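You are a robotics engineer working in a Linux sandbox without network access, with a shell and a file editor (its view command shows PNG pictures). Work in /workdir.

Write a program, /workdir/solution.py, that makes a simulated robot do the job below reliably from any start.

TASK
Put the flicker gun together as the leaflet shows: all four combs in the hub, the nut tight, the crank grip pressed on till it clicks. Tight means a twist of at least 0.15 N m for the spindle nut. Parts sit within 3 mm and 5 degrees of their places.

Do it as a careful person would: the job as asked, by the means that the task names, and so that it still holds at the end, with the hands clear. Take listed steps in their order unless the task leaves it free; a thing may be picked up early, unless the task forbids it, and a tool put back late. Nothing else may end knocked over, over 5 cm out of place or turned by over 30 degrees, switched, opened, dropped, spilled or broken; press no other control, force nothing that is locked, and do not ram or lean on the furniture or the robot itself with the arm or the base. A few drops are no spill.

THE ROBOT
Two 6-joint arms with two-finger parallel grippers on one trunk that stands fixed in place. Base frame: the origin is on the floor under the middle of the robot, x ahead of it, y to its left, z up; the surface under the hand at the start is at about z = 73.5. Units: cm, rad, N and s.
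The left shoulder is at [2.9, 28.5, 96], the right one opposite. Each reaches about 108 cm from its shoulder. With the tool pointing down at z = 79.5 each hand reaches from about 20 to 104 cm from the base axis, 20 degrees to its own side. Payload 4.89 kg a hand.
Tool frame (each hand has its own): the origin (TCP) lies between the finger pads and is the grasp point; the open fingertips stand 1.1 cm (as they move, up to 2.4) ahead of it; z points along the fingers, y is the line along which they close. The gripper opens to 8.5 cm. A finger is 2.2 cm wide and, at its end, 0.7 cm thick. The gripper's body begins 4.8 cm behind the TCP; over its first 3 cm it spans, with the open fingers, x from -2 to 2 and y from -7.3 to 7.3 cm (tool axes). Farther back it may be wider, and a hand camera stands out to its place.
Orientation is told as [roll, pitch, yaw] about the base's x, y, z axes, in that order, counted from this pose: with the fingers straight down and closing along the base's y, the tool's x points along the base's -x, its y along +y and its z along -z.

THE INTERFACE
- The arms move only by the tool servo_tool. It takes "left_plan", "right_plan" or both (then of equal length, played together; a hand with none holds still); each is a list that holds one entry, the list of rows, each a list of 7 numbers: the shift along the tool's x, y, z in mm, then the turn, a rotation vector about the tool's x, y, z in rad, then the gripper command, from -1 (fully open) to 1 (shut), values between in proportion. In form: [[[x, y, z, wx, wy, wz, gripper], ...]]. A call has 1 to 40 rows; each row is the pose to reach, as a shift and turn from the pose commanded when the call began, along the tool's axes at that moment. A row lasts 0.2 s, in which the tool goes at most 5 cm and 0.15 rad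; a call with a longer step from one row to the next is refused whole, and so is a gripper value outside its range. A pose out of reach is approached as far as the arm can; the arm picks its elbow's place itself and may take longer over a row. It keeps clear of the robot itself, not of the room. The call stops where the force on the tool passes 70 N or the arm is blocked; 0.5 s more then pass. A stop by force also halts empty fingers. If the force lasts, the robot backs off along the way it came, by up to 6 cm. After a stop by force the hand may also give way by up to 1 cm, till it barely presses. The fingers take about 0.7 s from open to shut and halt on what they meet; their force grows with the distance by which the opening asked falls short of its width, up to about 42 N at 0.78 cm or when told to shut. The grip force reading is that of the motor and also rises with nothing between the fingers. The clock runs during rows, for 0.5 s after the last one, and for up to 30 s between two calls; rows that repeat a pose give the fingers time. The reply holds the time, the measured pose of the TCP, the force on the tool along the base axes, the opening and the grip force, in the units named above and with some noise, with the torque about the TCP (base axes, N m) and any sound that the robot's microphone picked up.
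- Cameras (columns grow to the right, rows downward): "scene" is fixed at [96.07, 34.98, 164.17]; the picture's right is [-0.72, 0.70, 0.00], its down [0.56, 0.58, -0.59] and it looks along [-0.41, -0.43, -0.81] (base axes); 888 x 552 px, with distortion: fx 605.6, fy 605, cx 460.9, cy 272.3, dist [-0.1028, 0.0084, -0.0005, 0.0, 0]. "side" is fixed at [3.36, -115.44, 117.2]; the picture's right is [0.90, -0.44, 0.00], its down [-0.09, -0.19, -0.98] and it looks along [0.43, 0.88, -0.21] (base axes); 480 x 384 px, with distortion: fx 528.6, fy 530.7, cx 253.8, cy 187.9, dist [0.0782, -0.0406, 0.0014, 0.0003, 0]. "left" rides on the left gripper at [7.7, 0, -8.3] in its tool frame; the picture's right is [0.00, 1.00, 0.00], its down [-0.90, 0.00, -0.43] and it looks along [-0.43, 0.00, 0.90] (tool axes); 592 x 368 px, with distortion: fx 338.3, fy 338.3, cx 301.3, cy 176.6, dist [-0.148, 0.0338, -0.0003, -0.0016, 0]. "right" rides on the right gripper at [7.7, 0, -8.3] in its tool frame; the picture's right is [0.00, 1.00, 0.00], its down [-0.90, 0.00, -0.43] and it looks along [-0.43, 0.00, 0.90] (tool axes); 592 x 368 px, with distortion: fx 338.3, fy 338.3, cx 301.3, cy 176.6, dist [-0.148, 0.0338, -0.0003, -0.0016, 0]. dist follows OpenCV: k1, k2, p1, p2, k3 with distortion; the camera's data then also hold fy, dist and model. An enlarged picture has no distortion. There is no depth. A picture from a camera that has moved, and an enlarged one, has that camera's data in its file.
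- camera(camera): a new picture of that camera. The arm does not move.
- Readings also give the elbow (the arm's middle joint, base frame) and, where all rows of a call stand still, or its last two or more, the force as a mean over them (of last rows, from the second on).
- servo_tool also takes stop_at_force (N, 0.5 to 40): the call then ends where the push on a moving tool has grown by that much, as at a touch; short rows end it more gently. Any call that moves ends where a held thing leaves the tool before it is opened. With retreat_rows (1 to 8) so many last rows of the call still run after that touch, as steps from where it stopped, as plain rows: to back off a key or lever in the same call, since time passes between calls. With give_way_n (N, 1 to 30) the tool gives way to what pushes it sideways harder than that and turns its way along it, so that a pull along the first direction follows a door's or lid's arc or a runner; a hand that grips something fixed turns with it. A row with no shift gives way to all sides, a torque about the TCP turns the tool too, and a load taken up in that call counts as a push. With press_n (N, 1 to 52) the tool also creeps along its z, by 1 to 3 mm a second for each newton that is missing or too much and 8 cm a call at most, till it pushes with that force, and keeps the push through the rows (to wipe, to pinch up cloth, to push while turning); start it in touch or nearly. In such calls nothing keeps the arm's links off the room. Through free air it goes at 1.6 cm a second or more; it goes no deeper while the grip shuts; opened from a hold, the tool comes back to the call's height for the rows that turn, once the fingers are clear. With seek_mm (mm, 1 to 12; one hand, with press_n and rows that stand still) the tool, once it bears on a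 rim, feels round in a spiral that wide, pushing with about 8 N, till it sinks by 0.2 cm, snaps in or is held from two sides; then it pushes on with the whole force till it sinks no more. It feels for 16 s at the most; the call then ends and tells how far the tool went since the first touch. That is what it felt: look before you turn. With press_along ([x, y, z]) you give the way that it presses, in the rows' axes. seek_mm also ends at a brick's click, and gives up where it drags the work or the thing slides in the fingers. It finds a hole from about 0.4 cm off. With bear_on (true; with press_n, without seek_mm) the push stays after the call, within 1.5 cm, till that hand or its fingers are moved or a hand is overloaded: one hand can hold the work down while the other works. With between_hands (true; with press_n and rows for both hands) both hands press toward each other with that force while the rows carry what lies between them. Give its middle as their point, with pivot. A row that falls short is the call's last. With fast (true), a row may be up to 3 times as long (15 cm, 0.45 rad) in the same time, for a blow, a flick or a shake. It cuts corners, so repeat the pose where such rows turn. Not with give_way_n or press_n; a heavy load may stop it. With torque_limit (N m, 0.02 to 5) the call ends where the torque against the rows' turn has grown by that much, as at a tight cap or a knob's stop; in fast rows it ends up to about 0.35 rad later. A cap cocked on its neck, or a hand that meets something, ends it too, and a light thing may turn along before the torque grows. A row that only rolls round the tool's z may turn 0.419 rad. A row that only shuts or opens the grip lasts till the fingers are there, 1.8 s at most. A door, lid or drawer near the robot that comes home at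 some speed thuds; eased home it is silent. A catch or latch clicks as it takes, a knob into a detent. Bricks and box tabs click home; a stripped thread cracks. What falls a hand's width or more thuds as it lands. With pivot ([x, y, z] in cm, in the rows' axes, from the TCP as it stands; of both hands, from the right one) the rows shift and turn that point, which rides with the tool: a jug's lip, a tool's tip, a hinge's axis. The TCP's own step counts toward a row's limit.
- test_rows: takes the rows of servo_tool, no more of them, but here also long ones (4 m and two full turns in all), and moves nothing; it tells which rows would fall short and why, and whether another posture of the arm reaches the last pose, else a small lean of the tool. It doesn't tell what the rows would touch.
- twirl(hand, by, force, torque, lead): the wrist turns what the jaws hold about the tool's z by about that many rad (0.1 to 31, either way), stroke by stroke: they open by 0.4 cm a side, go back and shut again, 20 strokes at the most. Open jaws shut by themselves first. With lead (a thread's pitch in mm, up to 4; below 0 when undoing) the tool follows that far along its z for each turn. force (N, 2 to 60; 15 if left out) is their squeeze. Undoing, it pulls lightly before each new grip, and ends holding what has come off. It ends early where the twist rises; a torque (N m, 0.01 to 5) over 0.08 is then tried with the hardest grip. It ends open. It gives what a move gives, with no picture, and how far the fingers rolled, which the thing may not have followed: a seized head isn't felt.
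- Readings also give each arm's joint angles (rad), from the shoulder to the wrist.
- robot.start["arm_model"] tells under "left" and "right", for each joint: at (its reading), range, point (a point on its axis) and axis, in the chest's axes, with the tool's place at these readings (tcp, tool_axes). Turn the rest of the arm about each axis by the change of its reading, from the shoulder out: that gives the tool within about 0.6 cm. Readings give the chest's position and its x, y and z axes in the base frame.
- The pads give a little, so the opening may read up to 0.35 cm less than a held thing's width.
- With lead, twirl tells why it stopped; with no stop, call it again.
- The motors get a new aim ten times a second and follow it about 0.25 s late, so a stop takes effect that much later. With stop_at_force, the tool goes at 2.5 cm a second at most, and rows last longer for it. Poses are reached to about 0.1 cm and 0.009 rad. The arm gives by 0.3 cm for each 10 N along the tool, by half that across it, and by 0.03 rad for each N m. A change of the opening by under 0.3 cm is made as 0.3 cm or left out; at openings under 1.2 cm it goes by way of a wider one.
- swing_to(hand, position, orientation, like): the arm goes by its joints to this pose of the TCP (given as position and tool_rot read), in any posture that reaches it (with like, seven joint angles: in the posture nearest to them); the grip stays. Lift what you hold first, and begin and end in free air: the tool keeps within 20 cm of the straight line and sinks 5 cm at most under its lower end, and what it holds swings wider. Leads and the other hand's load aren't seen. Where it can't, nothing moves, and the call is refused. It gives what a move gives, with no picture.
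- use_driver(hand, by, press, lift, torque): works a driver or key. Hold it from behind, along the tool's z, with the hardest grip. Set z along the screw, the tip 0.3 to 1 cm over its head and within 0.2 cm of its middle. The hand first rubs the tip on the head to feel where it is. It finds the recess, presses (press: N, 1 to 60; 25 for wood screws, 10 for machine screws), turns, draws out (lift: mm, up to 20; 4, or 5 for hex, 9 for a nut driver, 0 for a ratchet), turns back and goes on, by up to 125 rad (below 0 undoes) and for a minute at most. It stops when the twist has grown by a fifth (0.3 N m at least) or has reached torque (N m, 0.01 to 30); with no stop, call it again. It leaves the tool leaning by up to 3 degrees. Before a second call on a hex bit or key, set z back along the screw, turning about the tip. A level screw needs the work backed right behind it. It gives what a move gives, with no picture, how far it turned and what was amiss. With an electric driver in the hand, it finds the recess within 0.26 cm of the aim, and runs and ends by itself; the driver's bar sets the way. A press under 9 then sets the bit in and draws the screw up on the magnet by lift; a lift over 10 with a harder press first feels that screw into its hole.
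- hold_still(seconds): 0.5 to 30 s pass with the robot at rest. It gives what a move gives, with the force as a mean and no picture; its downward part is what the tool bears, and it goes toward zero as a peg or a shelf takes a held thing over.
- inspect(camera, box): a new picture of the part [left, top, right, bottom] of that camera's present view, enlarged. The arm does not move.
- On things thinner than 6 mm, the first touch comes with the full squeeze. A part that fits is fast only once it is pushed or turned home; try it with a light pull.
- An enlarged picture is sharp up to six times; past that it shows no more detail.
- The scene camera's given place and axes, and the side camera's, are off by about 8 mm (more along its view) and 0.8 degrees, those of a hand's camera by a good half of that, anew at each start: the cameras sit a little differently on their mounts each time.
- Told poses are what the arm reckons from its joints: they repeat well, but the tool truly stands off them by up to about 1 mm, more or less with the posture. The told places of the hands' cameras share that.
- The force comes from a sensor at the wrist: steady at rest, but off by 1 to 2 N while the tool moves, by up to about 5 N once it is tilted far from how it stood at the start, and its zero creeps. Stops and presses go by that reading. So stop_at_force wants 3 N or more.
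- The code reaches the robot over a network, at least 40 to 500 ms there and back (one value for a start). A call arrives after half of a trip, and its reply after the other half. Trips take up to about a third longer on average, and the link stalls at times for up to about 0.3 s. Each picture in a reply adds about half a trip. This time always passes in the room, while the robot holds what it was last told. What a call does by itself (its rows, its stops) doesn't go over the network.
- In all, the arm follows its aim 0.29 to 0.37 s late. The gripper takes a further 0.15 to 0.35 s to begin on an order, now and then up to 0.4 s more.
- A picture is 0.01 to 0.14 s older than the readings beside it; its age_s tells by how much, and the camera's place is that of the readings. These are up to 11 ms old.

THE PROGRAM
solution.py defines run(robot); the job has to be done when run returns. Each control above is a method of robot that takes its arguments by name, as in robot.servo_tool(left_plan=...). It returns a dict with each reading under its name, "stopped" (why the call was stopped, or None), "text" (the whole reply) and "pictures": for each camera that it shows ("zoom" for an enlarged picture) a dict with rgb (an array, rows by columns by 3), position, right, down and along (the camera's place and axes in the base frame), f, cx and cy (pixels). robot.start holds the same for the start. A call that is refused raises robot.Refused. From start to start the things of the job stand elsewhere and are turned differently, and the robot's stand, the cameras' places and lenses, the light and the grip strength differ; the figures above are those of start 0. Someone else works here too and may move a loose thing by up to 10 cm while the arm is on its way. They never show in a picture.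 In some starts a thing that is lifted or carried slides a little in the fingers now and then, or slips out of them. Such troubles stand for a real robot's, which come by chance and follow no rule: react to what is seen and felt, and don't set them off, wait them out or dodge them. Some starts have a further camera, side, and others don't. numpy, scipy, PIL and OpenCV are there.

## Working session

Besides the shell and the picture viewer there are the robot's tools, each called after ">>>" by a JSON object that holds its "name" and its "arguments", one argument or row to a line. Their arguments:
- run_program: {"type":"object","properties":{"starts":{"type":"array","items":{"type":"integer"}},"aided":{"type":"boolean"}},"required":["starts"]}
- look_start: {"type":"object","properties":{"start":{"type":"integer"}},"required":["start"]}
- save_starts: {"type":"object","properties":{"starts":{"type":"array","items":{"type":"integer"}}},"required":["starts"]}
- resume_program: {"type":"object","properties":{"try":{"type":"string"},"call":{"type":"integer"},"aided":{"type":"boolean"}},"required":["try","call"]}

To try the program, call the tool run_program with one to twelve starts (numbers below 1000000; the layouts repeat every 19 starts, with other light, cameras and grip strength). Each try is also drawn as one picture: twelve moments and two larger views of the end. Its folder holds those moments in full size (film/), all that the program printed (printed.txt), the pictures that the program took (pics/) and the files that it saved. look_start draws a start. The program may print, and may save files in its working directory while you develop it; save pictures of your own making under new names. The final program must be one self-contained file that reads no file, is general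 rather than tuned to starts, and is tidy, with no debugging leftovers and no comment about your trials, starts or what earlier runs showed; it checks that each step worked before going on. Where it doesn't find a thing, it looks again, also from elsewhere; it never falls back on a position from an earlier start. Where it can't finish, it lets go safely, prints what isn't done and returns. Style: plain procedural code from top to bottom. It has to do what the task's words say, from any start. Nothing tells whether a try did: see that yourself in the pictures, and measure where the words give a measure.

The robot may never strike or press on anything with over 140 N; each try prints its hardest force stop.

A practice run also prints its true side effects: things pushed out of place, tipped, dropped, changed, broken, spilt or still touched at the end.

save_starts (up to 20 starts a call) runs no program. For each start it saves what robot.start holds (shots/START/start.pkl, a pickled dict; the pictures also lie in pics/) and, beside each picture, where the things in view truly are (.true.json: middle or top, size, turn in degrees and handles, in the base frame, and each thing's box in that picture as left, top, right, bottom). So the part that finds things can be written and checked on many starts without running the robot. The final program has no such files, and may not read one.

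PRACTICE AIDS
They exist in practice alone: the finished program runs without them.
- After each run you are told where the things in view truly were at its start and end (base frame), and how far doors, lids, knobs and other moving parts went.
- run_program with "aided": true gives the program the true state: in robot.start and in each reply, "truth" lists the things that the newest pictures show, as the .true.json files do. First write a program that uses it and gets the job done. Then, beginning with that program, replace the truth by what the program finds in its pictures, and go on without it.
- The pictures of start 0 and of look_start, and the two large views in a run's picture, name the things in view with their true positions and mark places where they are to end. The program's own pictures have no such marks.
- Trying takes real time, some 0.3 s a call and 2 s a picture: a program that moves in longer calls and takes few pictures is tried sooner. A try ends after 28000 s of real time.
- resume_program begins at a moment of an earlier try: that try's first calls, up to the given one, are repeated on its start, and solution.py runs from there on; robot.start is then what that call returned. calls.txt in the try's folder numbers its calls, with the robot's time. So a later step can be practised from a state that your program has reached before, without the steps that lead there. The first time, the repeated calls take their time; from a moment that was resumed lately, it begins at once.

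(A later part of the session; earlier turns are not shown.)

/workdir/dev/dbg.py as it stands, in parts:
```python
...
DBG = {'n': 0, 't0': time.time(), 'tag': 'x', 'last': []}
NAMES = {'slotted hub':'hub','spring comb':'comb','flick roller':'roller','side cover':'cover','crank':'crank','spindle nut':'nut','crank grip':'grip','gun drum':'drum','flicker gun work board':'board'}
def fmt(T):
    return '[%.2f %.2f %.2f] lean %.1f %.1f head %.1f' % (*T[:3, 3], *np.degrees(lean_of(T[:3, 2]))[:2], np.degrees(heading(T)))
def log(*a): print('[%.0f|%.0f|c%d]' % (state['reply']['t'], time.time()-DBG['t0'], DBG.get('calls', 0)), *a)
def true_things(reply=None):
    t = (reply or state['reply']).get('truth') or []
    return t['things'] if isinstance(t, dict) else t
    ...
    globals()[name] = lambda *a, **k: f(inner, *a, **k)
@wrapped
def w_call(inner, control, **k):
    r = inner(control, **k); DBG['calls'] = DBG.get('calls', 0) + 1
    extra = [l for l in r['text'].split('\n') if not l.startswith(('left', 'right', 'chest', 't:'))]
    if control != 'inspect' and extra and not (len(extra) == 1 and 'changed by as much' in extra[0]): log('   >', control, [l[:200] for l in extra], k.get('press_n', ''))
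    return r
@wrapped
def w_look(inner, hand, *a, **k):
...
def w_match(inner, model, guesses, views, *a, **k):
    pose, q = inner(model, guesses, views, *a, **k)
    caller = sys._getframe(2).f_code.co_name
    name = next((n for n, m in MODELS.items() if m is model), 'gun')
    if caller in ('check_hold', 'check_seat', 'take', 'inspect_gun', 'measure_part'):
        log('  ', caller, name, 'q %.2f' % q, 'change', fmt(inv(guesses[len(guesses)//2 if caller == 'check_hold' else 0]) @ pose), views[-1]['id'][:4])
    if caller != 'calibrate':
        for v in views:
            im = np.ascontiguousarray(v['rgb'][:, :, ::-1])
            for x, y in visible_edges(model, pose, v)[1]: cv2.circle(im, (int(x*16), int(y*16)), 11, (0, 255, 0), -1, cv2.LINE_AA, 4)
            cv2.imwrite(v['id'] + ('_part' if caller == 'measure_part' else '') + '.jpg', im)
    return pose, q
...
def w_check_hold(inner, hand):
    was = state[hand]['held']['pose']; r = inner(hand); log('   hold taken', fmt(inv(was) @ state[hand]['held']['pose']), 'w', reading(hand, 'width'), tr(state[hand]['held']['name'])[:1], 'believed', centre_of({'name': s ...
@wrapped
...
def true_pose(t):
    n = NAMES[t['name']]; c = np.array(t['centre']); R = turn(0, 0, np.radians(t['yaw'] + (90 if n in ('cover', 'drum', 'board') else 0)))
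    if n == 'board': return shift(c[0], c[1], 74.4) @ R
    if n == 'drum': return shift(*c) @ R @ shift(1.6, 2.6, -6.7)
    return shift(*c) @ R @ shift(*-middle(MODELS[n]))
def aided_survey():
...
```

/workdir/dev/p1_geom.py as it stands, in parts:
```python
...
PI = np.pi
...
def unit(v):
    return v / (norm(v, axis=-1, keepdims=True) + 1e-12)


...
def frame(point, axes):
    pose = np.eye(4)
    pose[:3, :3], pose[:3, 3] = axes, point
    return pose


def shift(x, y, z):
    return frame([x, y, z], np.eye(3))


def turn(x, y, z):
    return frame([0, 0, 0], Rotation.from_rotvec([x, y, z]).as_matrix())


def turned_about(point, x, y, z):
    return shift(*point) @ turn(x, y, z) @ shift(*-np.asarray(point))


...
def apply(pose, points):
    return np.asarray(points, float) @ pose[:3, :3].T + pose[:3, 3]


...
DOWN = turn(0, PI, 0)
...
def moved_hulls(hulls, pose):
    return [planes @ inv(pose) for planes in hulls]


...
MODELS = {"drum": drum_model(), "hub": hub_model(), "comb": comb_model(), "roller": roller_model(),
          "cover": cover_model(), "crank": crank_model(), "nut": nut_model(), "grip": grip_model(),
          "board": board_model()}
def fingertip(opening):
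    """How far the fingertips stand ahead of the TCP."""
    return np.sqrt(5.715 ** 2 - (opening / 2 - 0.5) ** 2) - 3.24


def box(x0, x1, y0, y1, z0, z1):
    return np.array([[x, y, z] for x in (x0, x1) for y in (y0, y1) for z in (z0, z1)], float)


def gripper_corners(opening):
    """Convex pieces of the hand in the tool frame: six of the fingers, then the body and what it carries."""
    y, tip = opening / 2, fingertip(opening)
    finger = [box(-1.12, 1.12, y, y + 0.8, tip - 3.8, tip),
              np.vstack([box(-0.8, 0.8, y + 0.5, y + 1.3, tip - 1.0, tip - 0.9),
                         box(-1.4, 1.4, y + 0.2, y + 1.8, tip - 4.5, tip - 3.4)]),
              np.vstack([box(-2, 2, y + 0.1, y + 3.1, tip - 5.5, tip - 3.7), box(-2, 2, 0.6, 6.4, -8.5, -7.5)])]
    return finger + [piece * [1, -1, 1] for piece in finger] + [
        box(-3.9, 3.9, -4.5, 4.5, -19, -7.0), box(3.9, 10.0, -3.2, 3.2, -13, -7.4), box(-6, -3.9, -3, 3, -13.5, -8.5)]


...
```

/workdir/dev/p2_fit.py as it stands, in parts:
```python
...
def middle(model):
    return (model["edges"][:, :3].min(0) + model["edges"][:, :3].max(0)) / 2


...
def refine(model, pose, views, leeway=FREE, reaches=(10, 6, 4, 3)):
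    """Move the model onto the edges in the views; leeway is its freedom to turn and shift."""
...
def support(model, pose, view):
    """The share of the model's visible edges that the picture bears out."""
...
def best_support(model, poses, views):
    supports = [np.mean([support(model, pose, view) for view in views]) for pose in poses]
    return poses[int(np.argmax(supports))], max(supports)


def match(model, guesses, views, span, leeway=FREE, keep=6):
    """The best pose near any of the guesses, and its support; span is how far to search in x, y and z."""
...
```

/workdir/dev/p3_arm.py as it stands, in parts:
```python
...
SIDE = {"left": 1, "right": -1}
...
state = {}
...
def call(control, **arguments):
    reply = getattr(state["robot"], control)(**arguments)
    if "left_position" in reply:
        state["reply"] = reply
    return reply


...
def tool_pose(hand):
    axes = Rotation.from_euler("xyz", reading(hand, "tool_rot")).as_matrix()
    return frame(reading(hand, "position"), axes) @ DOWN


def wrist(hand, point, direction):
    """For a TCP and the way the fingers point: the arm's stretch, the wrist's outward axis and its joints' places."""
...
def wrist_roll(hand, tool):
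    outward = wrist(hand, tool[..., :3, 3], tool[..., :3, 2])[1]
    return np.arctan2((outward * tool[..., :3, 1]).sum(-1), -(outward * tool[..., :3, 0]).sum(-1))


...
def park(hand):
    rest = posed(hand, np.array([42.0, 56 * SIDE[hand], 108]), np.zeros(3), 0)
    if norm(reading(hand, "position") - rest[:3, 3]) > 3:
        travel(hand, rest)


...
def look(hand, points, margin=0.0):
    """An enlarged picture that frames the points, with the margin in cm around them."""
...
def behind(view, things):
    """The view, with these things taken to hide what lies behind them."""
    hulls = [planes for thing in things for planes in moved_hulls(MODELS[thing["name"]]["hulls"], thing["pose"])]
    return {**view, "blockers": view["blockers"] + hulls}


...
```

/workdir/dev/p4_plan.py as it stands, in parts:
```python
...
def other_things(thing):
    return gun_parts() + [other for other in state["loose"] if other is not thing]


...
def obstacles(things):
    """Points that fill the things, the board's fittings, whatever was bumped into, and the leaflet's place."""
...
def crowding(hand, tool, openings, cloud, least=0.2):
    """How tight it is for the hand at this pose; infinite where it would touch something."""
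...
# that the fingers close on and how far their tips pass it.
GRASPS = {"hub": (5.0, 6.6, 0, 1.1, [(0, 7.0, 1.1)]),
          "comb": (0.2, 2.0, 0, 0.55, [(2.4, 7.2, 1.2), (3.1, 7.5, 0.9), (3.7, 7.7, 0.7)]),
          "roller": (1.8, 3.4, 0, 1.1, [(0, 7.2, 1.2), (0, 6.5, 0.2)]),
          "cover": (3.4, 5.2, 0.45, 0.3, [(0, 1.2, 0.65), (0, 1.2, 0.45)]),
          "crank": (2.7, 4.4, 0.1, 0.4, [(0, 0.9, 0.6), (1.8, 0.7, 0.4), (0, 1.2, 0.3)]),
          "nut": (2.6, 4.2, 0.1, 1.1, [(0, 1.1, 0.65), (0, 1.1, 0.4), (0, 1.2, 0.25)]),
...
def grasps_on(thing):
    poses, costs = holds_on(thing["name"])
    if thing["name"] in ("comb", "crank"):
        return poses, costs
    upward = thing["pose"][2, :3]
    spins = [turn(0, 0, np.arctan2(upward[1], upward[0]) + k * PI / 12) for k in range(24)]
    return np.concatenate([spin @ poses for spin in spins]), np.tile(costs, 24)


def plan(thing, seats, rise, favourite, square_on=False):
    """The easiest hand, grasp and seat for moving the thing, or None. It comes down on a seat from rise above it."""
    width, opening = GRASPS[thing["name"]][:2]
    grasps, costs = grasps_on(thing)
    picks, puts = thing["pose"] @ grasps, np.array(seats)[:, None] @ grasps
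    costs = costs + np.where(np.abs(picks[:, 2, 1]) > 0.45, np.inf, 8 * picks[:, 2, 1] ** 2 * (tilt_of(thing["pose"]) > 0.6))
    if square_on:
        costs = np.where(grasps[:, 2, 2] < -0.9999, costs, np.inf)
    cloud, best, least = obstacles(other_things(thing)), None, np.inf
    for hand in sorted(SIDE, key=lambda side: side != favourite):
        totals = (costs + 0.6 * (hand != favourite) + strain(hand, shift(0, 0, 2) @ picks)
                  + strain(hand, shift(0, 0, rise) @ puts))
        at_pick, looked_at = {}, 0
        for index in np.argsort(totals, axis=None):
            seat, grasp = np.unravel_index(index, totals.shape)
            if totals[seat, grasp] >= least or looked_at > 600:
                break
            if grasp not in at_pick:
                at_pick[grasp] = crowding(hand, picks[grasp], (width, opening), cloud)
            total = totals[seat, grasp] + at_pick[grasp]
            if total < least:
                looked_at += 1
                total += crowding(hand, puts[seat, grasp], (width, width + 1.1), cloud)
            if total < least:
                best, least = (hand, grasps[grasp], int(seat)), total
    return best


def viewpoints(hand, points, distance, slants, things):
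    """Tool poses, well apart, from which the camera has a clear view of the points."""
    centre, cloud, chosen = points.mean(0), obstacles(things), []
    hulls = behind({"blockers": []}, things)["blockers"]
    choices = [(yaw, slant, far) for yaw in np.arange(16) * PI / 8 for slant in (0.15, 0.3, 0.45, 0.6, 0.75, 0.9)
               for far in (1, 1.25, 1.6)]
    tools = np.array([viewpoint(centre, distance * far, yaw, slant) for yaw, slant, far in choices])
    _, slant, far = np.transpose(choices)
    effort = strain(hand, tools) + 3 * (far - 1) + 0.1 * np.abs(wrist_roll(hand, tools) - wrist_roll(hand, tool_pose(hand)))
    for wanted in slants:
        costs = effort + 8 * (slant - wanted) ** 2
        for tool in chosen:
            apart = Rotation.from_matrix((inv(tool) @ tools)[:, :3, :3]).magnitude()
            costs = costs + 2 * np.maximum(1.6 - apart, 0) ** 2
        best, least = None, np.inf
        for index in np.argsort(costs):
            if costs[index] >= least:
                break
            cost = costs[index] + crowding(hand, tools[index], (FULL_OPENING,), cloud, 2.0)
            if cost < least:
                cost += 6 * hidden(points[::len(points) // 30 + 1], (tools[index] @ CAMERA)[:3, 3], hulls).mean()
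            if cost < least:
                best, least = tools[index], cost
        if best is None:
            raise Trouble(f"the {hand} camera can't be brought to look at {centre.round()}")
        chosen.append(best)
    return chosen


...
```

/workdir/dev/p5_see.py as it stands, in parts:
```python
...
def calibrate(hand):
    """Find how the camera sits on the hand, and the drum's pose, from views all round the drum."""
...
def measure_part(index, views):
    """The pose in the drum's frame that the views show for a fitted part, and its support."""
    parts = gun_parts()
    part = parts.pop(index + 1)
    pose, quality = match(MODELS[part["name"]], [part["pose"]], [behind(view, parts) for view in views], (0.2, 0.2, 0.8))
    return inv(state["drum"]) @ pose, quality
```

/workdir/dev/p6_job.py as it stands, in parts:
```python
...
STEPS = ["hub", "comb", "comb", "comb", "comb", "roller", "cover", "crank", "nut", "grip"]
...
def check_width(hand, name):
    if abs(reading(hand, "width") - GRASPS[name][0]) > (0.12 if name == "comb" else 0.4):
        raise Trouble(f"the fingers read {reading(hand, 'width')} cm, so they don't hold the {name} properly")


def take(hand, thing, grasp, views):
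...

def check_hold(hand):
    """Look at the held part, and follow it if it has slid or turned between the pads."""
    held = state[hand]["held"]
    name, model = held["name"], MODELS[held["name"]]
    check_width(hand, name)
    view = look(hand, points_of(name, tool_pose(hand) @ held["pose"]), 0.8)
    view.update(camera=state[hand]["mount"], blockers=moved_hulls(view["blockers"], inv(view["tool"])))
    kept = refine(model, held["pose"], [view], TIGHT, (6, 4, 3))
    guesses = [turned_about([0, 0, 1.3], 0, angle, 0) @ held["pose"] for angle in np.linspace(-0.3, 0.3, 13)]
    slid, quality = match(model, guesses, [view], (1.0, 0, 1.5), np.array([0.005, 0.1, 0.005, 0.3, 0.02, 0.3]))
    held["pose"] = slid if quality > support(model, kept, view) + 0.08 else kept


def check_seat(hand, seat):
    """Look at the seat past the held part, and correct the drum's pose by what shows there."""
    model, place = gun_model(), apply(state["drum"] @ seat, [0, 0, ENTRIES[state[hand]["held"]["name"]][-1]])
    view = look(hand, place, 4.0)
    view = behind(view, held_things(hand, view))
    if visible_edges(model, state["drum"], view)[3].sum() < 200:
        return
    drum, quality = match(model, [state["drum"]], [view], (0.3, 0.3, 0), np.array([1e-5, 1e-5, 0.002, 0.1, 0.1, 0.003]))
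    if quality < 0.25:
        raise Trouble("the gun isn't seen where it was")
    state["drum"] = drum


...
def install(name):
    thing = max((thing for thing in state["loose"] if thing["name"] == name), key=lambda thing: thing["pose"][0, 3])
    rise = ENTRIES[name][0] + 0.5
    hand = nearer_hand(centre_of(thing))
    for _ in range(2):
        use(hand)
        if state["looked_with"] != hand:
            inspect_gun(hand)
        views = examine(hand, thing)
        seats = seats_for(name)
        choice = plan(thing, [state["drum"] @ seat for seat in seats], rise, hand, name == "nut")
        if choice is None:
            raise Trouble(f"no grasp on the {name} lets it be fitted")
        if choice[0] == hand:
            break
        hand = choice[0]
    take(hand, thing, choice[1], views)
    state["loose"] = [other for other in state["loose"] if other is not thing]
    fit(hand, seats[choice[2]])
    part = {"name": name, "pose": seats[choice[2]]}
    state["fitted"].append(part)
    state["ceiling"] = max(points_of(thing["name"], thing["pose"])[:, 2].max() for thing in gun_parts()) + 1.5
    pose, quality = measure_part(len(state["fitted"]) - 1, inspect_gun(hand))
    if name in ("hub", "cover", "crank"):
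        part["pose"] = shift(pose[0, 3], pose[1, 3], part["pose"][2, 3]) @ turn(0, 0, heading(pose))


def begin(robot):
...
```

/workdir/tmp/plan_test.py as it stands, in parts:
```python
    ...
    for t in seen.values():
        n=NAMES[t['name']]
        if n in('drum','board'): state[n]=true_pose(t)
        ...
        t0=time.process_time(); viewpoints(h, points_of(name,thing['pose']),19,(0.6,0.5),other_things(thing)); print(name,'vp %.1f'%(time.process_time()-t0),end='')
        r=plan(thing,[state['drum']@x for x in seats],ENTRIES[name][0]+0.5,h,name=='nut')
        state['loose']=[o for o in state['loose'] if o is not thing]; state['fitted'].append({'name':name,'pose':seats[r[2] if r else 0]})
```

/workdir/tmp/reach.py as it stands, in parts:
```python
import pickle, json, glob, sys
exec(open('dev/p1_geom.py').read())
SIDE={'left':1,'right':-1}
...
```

View /workdir/tmp/m.png

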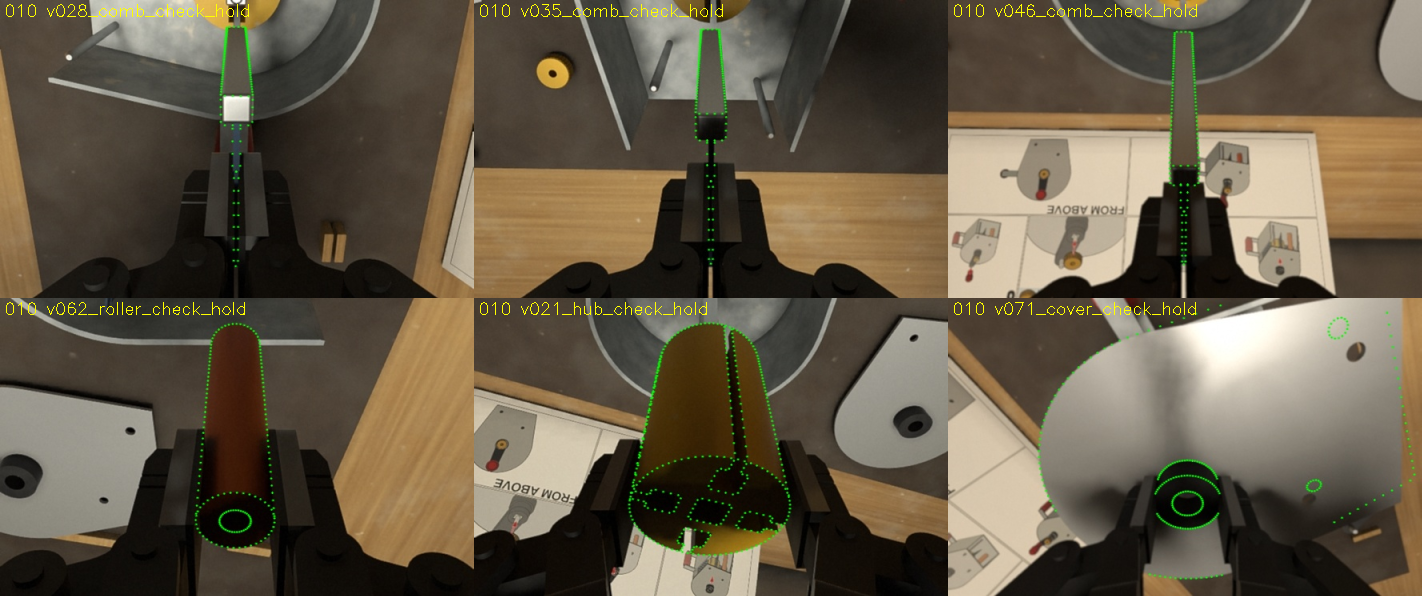

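```bash
cd /workdir/dev; cp p4_plan.py old/p4_plan_010.py; cp p6_job.py old/p6_job_010.py; cp p5_see.py old/p5_see_010.py
python3 - <<'E'
import re
def sub(f,a,b):
    s=open(f).read(); assert s.count(a)==1,(f,a,s.count(a)); open(f,'w').write(s.replace(a,b))
sub('p1_geom.py','''        box(-3.9, 3.9, -4.5, 4.5, -19, -7.0), box(3.9, 10.0, -3.2, 3.2, -13, -7.4), box(-6, -3.9, -3, 3, -13.5, -8.5)]''',
'''        box(-2, 2, -2.6, 2.6, -7.8, -4.8), box(-3.9, 3.9, -4.5, 4.5, -19, -7.0), box(3.9, 10.0, -3.2, 3.2, -13, -7.4),
        box(-6, -3.9, -3, 3, -13.5, -8.5)]''')
sub('p4_plan.py','''(5.0, 6.6, 0, 1.1, [(0, 7.0, 1.1)])''','''(5.0, 6.6, 0, 1.1, [(0, 7.0, 1.1), (0, 7.3, 0.6)])''')
sub('p4_plan.py','''"cover": (3.4, 5.2,''','''"cover": (3.15, 5.2,''')
sub('p4_plan.py','''    upward = thing["pose"][2, :3]
    spins = [turn(0, 0, np.arctan2(upward[1], upward[0]) + k * PI / 12) for k in range(24)]
    return np.concatenate([spin @ poses for spin in spins]), np.tile(costs, 24)
''','''    upward = thing["pose"][2, :3]
    angles = np.arctan2(upward[1], upward[0]) + np.arange(24) * PI / 12
    if thing["name"] == "cover":
        angles = (np.arange(8) + 0.5) * PI / 4
    return np.concatenate([turn(0, 0, angle) @ poses for angle in angles]), np.tile(costs, len(angles))


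def end_for_end(thing):
    return thing["pose"] @ turned_about([0, 0, middle(MODELS[thing["name"]])[2]], PI, 0, 0)
''')
sub('p4_plan.py','''    """The easiest hand, grasp and seat for moving the thing, or None. It comes down on a seat from rise above it."""''',
'''    """The easiest way to move the thing to one of the seats, coming down on it from rise above; or None."""''')
sub('p4_plan.py','''                total += crowding(hand, puts[seat, grasp], (width, width + 1.1), cloud)
            if total < least:
                best, least = (hand, grasps[grasp], int(seat)), total
''','''                total += 0.5 * crowding(hand, puts[seat, grasp], (width, width + 1.1), cloud)
            if total < least:
                best, least = {"cost": total, "hand": hand, "grasp": grasps[grasp], "seat": int(seat), "pose": thing["pose"]}, total
''')
sub('p4_plan.py','''    cloud, best, least = obstacles(other_things(thing)), None, np.inf''','''    cloud, best, least = obstacles(others), None, np.inf''')
sub('p4_plan.py','''def plan(thing, seats, rise, favourite, square_on=False):''','''def plan(thing, others, seats, rise, favourite, square_on=False):''')
sub('p4_plan.py','''def viewpoints(hand,''','''def plan_either_end(thing, seats, rise, favourite, square_on=False):
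    poses = [thing["pose"]] + ([end_for_end(thing)] if thing["name"] in ("hub", "comb", "roller") else [])
    plans = [plan({"name": thing["name"], "pose": pose}, other_things(thing), seats, rise, favourite, square_on) for pose in poses]
    return min((found for found in plans if found), key=lambda found: found["cost"], default=None)


def viewpoints(hand,''')
sub('p5_see.py','''    pose, quality = match(MODELS[part["name"]], [part["pose"]], [behind(view, parts) for view in views], (0.2, 0.2, 0.8))
''','''    guesses = [shift(0, 0, rise) @ part["pose"] for rise in (0, 0.3, 0.6, 0.9, 1.3, 1.8)]
    model, views = MODELS[part["name"]], [behind(view, parts) for view in views]
    leeway = np.array([0.02, 0.02, 0.05, 0.05, 0.05, 0.05])
    pose, quality = best_support(model, [refine(model, guess, views, leeway, (10, 6, 4, 3)) for guess in guesses], views)
''')
s=open('p6_job.py').read()
a=s.index('def check_hold(hand):'); b=s.index('def check_seat(')
s=s[:a]+'''def check_hold(hand):
    """Look at the held part, and follow it if it has slid or turned between the pads."""
    held = state[hand]["held"]
    name, model = held["name"], MODELS[held["name"]]
    check_width(hand, name)
    shown = box(-0.4, 0.4, -0.4, 0.4, 0, 8.4) if name == "comb" else model["edges"][::5, :3]
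    view = look(hand, apply(tool_pose(hand) @ held["pose"], shown), 0.8)
    axis = held["pose"][:3, 2]
    across = unit(np.cross([0, 1, 0], axis))
    pinch = frame([0, 0, fingertip(GRASPS[name][0]) - 1], np.c_[across, np.cross(axis, across), axis])
    view.update(camera=inv(pinch) @ state[hand]["mount"], blockers=moved_hulls(view["blockers"], inv(view["tool"] @ pinch)))
    pose, spin = inv(pinch) @ held["pose"], 0.1 if name in ("hub", "cover", "crank") else 0.002
    spun = [pose @ turn(0, 0, angle) for angle in spin * np.linspace(-2.4, 2.4, 13 if spin > 0.01 else 1)]
    pose = match(model, spun if spin > 0.01 else [pose], [view], (0, 0, 0), np.array([0.002, 0.002, spin, 0.02, 0.02, 0.02]), 3)[0]
    kept = support(model, pose, view)
    guesses = [turn(0, angle, 0) @ pose for angle in np.linspace(-0.3, 0.3, 13)]
    slid, quality = match(model, guesses, [view], (1.0, 0, 1.5), np.array([0.005, 0.1, spin, 0.3, 0.02, 0.3]))
    held["pose"] = pinch @ (slid if quality > kept + 0.12 else pose)
    return kept, quality


'''+s[b:]
s=s.replace('''        choice = plan(thing, [state''','''        choice = plan_either_end(thing, [state''').replace('choice[0]','choice["hand"]').replace('choice[2]','choice["seat"]').replace('''    take(hand, thing, choice[1], views)''','''    thing["pose"] = choice["pose"]
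    take(hand, thing, choice["grasp"], views)''')
open('p6_job.py','w').write(s)

s=open('dbg.py').read()
a=s.index('@wrapped\ndef w_plan'); b=s.index('@wrapped\ndef w_lower')
s=s[:a]+'''@wrapped
def w_plan_either_end(inner, thing, seats, rise, *a, **k):
    t = time.process_time(); r = inner(thing, seats, rise, *a, **k)
    if r is None: log('   plan none'); return r
    def d(T): return 'tilt %.0f str %.1f roll %.2f' % (np.degrees(np.arccos(min(1, -T[2,2]))), wrist(r['hand'], T[:3,3], T[:3,2])[0], wrist_roll(r['hand'], T))
    log('   plan', r['hand'], 'cost %.1f' % r['cost'], 'grasp', fmt(r['grasp'] @ DOWN), 'seat', r['seat'], '| pick', d(r['pose'] @ r['grasp']), '| put', d(shift(0,0,rise) @ seats[r['seat']] @ r['grasp']), 'cpu %.1f' % (time.process_time()-t)); return r
'''+s[b:]
s=s.replace("log('   hold taken', fmt","log('   hold taken %.2f %.2f' % r, fmt").replace("if caller in ('check_hold', 'check_seat', 'take', 'inspect_gun', 'measure_part'):","if caller in ('check_seat', 'take', 'inspect_gun') or (caller == 'check_hold' and a[0][0]):")
s=s.replace('''@wrapped
def w_calibrate''','''@wrapped
def w_measure_part(inner, index, views):
    was = state['fitted'][index]; pose, q = inner(index, views); log('   measured', was['name'], 'q %.2f' % q, fmt(inv(was['pose']) @ pose)); return pose, q
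@wrapped
def w_calibrate''')
open('dbg.py','w').write(s)
E
cat > t4.py <<'E'
def snapshot(tag):
    r = call('camera', camera='scene'); cv2.imwrite('scene_%s_%d.jpg' % (tag, DBG['calls']), r['pictures']['scene']['rgb'][:, :, ::-1])
    log('   truth', [(NAMES.get(t['name']), t['centre'], t['yaw'], t['tilt']) for t in true_things() if NAMES.get(t['name']) == tag])
def run(robot):
    import traceback
    try:
        begin(robot); aided_survey()
        for hand in ('left', 'right'): calibrate(hand)
        for name in STEPS:
            for attempt in range(3):
                try:
                    install(name); break
                except Trouble as e:
                    log('TROUBLE', name, e); snapshot(name)
                    for hand in SIDE:
                        if state[hand]['held']:
                            look(hand, apply(tool_pose(hand), box(-6, 6, -6, 6, 0, 8))); return
                    for hand in SIDE: park(hand)
                    snapshot(name)
                    now = [t for t in true_things() if NAMES.get(t['name']) == name]
                    if name != 'comb' and now:
                        state['loose'] = [t for t in state['loose'] if t['name'] != name] + [{'name': name, 'pose': true_pose(now[0])}]
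            else: return
        for hand in SIDE: park(hand)
        log('end')
    except Exception: print(traceback.format_exc()[-600:])
    finally: print('\n' * 30 + 'done')
E
cd ..; sed -i "s/n=NAMES\[t\['name'\]\]/n=NAMES.get(t['name'])\n        if n is None: continue/; s/r=plan(thing,/r=plan_either_end(thing,/; s/seats\[r\[2\] if r else 0\]/seats[r['seat'] if r else 0]/" tmp/plan_test.py; timeout 550 python3 tmp/plan_test.py 0 4 9 13 14 15 2>&1 | cut -c1-190; dev/mk.sh dbg.py t4.py
```

```text
{'hub': 50, 'comb': 78, 'roller': 50, 'cover': 10, 'crank': 38, 'nut': 45, 'grip': 75}
start 0
hub vp 0.0[0|3|c0]    plan right cost 0.8 grasp [-0.00 0.00 8.81] lean -0.0 -0.0 head -60.0 seat 1 | pick tilt 0 str 35.4 roll -0.06 | put tilt 0 str 64.5 roll -0.15 cpu 2.6
comb vp 0.0[0|3|c0]    plan right cost 0.4 grasp [2.40 0.00 8.46] lean 0.0 -0.0 head 0.0 seat 3 | pick tilt 0 str 59.9 roll 1.59 | put tilt 0 str 65.9 roll 0.36 cpu 0.1
comb vp 0.0[0|3|c0]    plan right cost 0.4 grasp [2.40 0.00 8.46] lean 0.0 -0.0 head 0.0 seat 0 | pick tilt 0 str 58.3 roll 1.42 | put tilt 0 str 64.8 roll -1.14 cpu 0.1
comb vp 0.0[0|3|c0]    plan right cost 0.5 grasp [2.40 0.00 8.46] lean 0.0 -0.0 head 0.0 seat 1 | pick tilt 0 str 52.5 roll 1.60 | put tilt 0 str 60.7 roll 1.89 cpu 0.1
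comb vp 0.0[0|3|c0]    plan right cost 0.9 grasp [2.96 0.00 9.05] lean 0.0 -5.2 head 0.0 seat 0 | pick tilt 5 str 51.0 roll 1.43 | put tilt 5 str 61.3 roll -2.75 cpu 0.1
roller vp 0.0[0|6|c0]    plan right cost 0.1 grasp [-0.00 -0.00 8.46] lean 0.0 -0.0 head 75.0 seat 1 | pick tilt 0 str 40.1 roll 0.11 | put tilt 0 str 60.2 roll -1.11 cpu 2.2
cover vp 0.0[0|6|c0]    plan left cost 0.1 grasp [-0.00 0.00 2.92] lean -0.0 -0.0 head -67.5 seat 0 | pick tilt 0 str 52.0 roll 1.53 | put tilt 0 str 66.9 roll 0.70 cpu 0.0
crank vp 0.0[0|6|c0]    plan left cost 1.1 grasp [-0.00 0.00 3.31] lean 0.0 -0.0 head 0.0 seat 0 | pick tilt 0 str 36.0 roll 1.05 | put tilt 0 str 67.0 roll -0.48 cpu 0.0
nut vp 0.0[0|6|c0]    plan left cost 0.4 grasp [0.00 -0.00 2.87] lean 0.0 0.0 head 180.0 seat 10 | pick tilt 0 str 35.4 roll -0.06 | put tilt 0 str 66.9 roll 0.04 cpu 0.1
grip vp 0.0[0|6|c0]    plan right cost 3.4 grasp [-1.07 0.00 4.92] lean -0.0 -41.3 head 180.0 seat 9 | pick tilt 41 str 30.2 roll -1.19 | put tilt 41 str 74.5 roll 0.80 cpu 0.1
start 4
hub vp 0.0[0|9|c0]    plan right cost 1.1 grasp [0.23 0.14 8.79] lean -5.2 8.9 head -150.0 seat 2 | pick tilt 10 str 58.0 roll -0.10 | put tilt 10 str 79.4 roll -0.05 cpu 2.5
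comb vp 0.0[0|9|c0]    plan right cost 0.8 grasp [2.51 0.00 8.46] lean 0.0 5.2 head 0.0 seat 1 | pick tilt 5 str 77.7 roll 1.74 | put tilt 5 str 79.5 roll 1.98 cpu 0.1
comb vp 0.0[0|9|c0]    plan right cost 1.0 grasp [3.24 0.00 9.05] lean 0.0 5.2 head 0.0 seat 0 | pick tilt 5 str 74.7 roll 1.59 | put tilt 5 str 77.5 roll -2.63 cpu 0.1
comb vp 0.0[0|9|c0]    plan right cost 1.5 grasp [2.68 0.00 9.00] lean 0.0 -15.5 head 0.0 seat 0 | pick tilt 15 str 74.0 roll 1.87 | put tilt 15 str 80.8 roll 0.47 cpu 0.1
comb vp 0.0[0|9|c0]    plan right cost 2.2 grasp [3.08 0.00 9.35] lean 0.0 -20.6 head 0.0 seat 0 | pick tilt 21 str 70.0 roll 1.74 | put tilt 21 str 80.4 roll -1.11 cpu 0.1
roller vp 0.0[0|11|c0]    plan right cost 0.3 grasp [-0.00 -0.23 8.44] lean 10.3 -0.0 head 90.0 seat 23 | pick tilt 10 str 53.5 roll 0.12 | put tilt 10 str 76.6 roll -0.80 cpu 1.9
cover vp 0.0[0|11|c0]    plan left cost 0.2 grasp [-0.00 -0.00 2.92] lean 0.0 -0.0 head 67.5 seat 0 | pick tilt 0 str 70.4 roll -1.32 | put tilt 0 str 72.3 roll -1.41 cpu 0.0
crank vp 0.0[0|11|c0]    plan left cost 0.3 grasp [-0.00 0.00 2.71] lean 0.0 -0.0 head 0.0 seat 0 | pick tilt 0 str 47.4 roll -0.45 | put tilt 0 str 72.2 roll -0.23 cpu 0.0
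nut vp 0.0[0|11|c0]    plan left cost 0.2 grasp [-0.00 -0.00 2.87] lean 0.0 -0.0 head 30.0 seat 21 | pick tilt 0 str 57.6 roll 0.98 | put tilt 0 str 72.2 roll 0.03 cpu 0.2
grip vp 0.0[0|11|c0]    plan right cost 3.4 grasp [-1.07 0.00 4.92] lean -0.0 -41.3 head -0.0 seat 2 | pick tilt 41 str 65.8 roll 0.49 | put tilt 41 str 71.4 roll -0.07 cpu 0.1
start 9
hub vp 0.0[0|12|c0]    plan right cost 3.7 grasp [-0.67 0.00 7.76] lean -0.0 -41.3 head -0.0 seat 0 | pick tilt 49 str 31.2 roll 0.75 | put tilt 41 str 63.2 roll 0.52 cpu 0.1
comb vp 0.0[0|12|c0]    plan right cost 0.4 grasp [2.40 0.00 8.46] lean 0.0 -0.0 head 0.0 seat 1 | pick tilt 0 str 69.1 roll 1.79 | put tilt 0 str 77.7 roll -1.00 cpu 0.1
comb vp 0.0[0|12|c0]    plan right cost 0.4 grasp [2.40 0.00 8.46] lean 0.0 -0.0 head 0.0 seat 0 | pick tilt 0 str 65.4 roll 1.63 | put tilt 0 str 78.2 roll 0.50 cpu 0.1
comb vp 0.0[0|12|c0]    plan right cost 0.5 grasp [2.40 0.00 8.46] lean 0.0 -0.0 head 0.0 seat 1 | pick tilt 0 str 62.2 roll 1.81 | put tilt 0 str 72.8 roll 2.06 cpu 0.1
comb vp 0.0[0|12|c0]    plan right cost 0.8 grasp [2.96 0.00 9.05] lean 0.0 -5.2 head 0.0 seat 0 | pick tilt 5 str 58.7 roll 1.67 | put tilt 5 str 73.8 roll -2.60 cpu 0.1
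roller vp 0.0[0|14|c0]    plan right cost 0.2 grasp [0.00 -0.00 8.46] lean 0.0 0.0 head 105.0 seat 23 | pick tilt 0 str 48.6 roll -0.13 | put tilt 0 str 73.3 roll -0.97 cpu 2.2
cover vp 0.0[0|14|c0]    plan left cost 0.1 grasp [-0.00 -0.00 2.92] lean 0.0 -0.0 head 22.5 seat 0 | pick tilt 0 str 63.5 roll -0.75 | put tilt 0 str 63.4 roll -0.65 cpu 0.0
crank vp 0.0[0|14|c0]    plan left cost 0.3 grasp [-0.00 0.00 2.71] lean 0.0 -0.0 head 0.0 seat 0 | pick tilt 0 str 31.4 roll 0.46 | put tilt 0 str 63.3 roll -0.26 cpu 0.0
nut vp 0.0[0|15|c0]    plan left cost 0.2 grasp [0.00 0.00 2.87] lean -0.0 0.0 head -105.0 seat 6 | pick tilt 0 str 45.9 roll 0.01 | put tilt 0 str 63.4 roll 0.00 cpu 0.7
grip vp 0.0[0|15|c0]    plan right cost 3.6 grasp [-1.13 0.00 4.30] lean -0.0 -61.9 head -0.0 seat 1 | pick tilt 20 str 63.4 roll -0.18 | put tilt 62 str 61.8 roll 0.15 cpu 0.1
start 13
hub vp 0.0[0|15|c0]    plan right cost 3.7 grasp [-0.67 0.00 7.76] lean -0.0 -41.3 head -0.0 seat 0 | pick tilt 49 str 74.3 roll -0.03 | put tilt 41 str 63.4 roll 0.43 cpu 0.1
comb vp 0.0[0|15|c0]    plan right cost 0.5 grasp [2.40 0.00 8.46] lean 0.0 -0.0 head 0.0 seat 1 | pick tilt 0 str 72.1 roll 1.72 | put tilt 0 str 78.4 roll -1.08 cpu 0.1
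comb vp 0.0[0|15|c0]    plan right cost 0.5 grasp [2.40 0.00 8.46] lean 0.0 -0.0 head 0.0 seat 2 | pick tilt 0 str 69.3 roll 1.57 | put tilt 0 str 74.0 roll 1.97 cpu 0.1
comb vp 0.0[0|16|c0]    plan right cost 0.6 grasp [2.40 0.00 8.46] lean 0.0 -0.0 head 0.0 seat 0 | pick tilt 0 str 65.0 roll 1.73 | put tilt 0 str 79.3 roll 0.43 cpu 0.1
comb vp 0.0[0|16|c0]    plan right cost 0.9 grasp [2.96 0.00 9.05] lean 0.0 -5.2 head 0.0 seat 0 | pick tilt 5 str 62.3 roll 1.59 | put tilt 5 str 74.7 roll -2.69 cpu 0.1
roller vp 0.0[0|18|c0]    plan right cost 0.2 grasp [-0.00 -0.00 8.46] lean 0.0 -0.0 head 90.0 seat 0 | pick tilt 0 str 51.8 roll 0.04 | put tilt 0 str 73.7 roll -1.05 cpu 2.2
cover vp 0.0[0|18|c0]    plan left cost 0.1 grasp [-0.00 0.00 2.92] lean -0.0 -0.0 head -22.5 seat 0 | pick tilt 0 str 60.7 roll -1.45 | put tilt 0 str 69.9 roll 0.09 cpu 0.0
crank vp 0.0[0|18|c0]    plan left cost 0.3 grasp [-0.00 0.00 2.71] lean 0.0 -0.0 head 0.0 seat 0 | pick tilt 0 str 36.2 roll 0.40 | put tilt 0 str 69.8 roll -0.31 cpu 0.0
nut vp 0.0[0|18|c0]    plan left cost 0.6 grasp [-0.00 -0.00 2.87] lean 0.0 -0.0 head 90.0 seat 17 | pick tilt 0 str 47.5 roll 1.38 | put tilt 0 str 69.9 roll -0.04 cpu 0.2
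grip vp 0.0[0|18|c0]    plan right cost 3.4 grasp [-1.07 0.00 4.92] lean -0.0 -41.3 head -0.0 seat 2 | pick tilt 41 str 41.3 roll 1.36 | put tilt 41 str 64.4 roll -0.10 cpu 0.1
start 14
hub vp 0.0[0|18|c0]    plan right cost 3.7 grasp [-0.67 0.00 7.76] lean -0.0 -41.3 head -0.0 seat 0 | pick tilt 49 str 60.2 roll -0.44 | put tilt 41 str 54.5 roll 0.26 cpu 0.1
comb vp 0.0[0|19|c0]    plan right cost 0.4 grasp [2.40 0.00 8.46] lean 0.0 -0.0 head 0.0 seat 0 | pick tilt 0 str 68.9 roll 1.53 | put tilt 0 str 72.3 roll 0.26 cpu 0.1
comb vp 0.0[0|19|c0]    plan right cost 0.4 grasp [2.40 0.00 8.46] lean 0.0 -0.0 head 0.0 seat 0 | pick tilt 0 str 68.3 roll 1.37 | put tilt 0 str 70.5 roll -1.25 cpu 0.1
comb vp 0.0[0|19|c0]    plan right cost 0.5 grasp [2.40 0.00 8.46] lean 0.0 -0.0 head 0.0 seat 1 | pick tilt 0 str 61.4 roll 1.52 | put tilt 0 str 67.3 roll 1.79 cpu 0.1
comb vp 0.0[0|19|c0]    plan right cost 0.9 grasp [2.96 0.00 9.05] lean 0.0 -5.2 head 0.0 seat 0 | pick tilt 5 str 60.8 roll 1.38 | put tilt 5 str 67.3 roll -2.87 cpu 0.1
roller vp 0.0[0|21|c0]    plan right cost 0.2 grasp [-0.00 -0.00 8.46] lean 0.0 -0.0 head 75.0 seat 1 | pick tilt 0 str 49.7 roll 0.05 | put tilt 0 str 65.5 roll -1.23 cpu 2.2
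cover vp 0.0[0|21|c0]    plan left cost 0.2 grasp [0.00 0.00 2.92] lean -0.0 0.0 head -157.5 seat 0 | pick tilt 0 str 54.3 roll -0.47 | put tilt 0 str 77.7 roll 2.27 cpu 0.0
crank vp 0.0[0|21|c0]    plan left cost 0.3 grasp [-0.00 0.00 2.71] lean 0.0 -0.0 head 0.0 seat 0 | pick tilt 0 str 39.2 roll -0.61 | put tilt 0 str 77.6 roll -0.48 cpu 0.0
nut vp 0.0[0|22|c0]    plan left cost 0.3 grasp [-0.00 -0.00 2.87] lean 0.0 -0.0 head 15.0 seat 21 | pick tilt 0 str 52.4 roll 0.87 | put tilt 0 str 77.6 roll 0.05 cpu 0.5
grip vp 0.0[0|22|c0]    plan right cost 3.4 grasp [-1.07 0.00 4.92] lean -0.0 -41.3 head -0.0 seat 1 | pick tilt 41 str 38.4 roll 1.19 | put tilt 41 str 57.5 roll -0.01 cpu 0.1
start 15
hub vp 0.0[0|24|c0]    plan right cost 0.8 grasp [0.00 0.00 8.81] lean -0.0 0.0 head -90.0 seat 1 | pick tilt 0 str 56.2 roll -0.16 | put tilt 0 str 74.8 roll 0.25 cpu 2.2
comb vp 0.0[0|24|c0]    plan right cost 0.4 grasp [2.40 0.00 8.46] lean 0.0 -0.0 head 0.0 seat 3 | pick tilt 0 str 73.8 roll 1.53 | put tilt 0 str 76.7 roll 0.24 cpu 0.1
comb vp 0.0[0|24|c0]    plan right cost 0.4 grasp [2.40 0.00 8.46] lean 0.0 -0.0 head 0.0 seat 0 | pick tilt 0 str 73.3 roll 1.39 | put tilt 0 str 74.9 roll -1.27 cpu 0.1
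comb vp 0.0[0|24|c0]    plan right cost 0.4 grasp [2.40 0.00 8.46] lean 0.0 -0.0 head 0.0 seat 1 | pick tilt 0 str 66.4 roll 1.53 | put tilt 0 str 71.8 roll 1.77 cpu 0.1
comb vp 0.0[0|24|c0]    plan right cost 0.9 grasp [2.96 0.00 9.05] lean 0.0 -5.2 head 0.0 seat 0 | pick tilt 5 str 65.8 roll 1.39 | put tilt 5 str 71.6 roll -2.88 cpu 0.1
roller vp 0.0[0|27|c0]    plan right cost 0.1 grasp [-0.00 -0.00 8.46] lean 0.0 -0.0 head 75.0 seat 1 | pick tilt 0 str 54.7 roll 0.07 | put tilt 0 str 69.7 roll -1.26 cpu 2.2
cover vp 0.0[0|27|c0]    plan left cost 0.4 grasp [-0.14 0.06 2.92] lean -2.0 -4.8 head -22.5 seat 0 | pick tilt 5 str 73.3 roll -1.74 | put tilt 5 str 79.2 roll -0.06 cpu 0.0
crank vp 0.0[0|27|c0]    plan left cost 2.3 grasp [-0.38 0.00 3.28] lean -0.0 -10.3 head 180.0 seat 0 | pick tilt 10 str 61.1 roll -0.13 | put tilt 10 str 77.6 roll 2.67 cpu 0.1
nut vp 0.0[0|27|c0]    plan none
grip vp 0.0[0|27|c0]    plan right cost 3.4 grasp [-1.07 0.00 4.92] lean -0.0 -41.3 head 180.0 seat 7 | pick tilt 41 str 30.6 roll -0.17 | put tilt 41 str 77.7 roll 1.28 cpu 0.1
```

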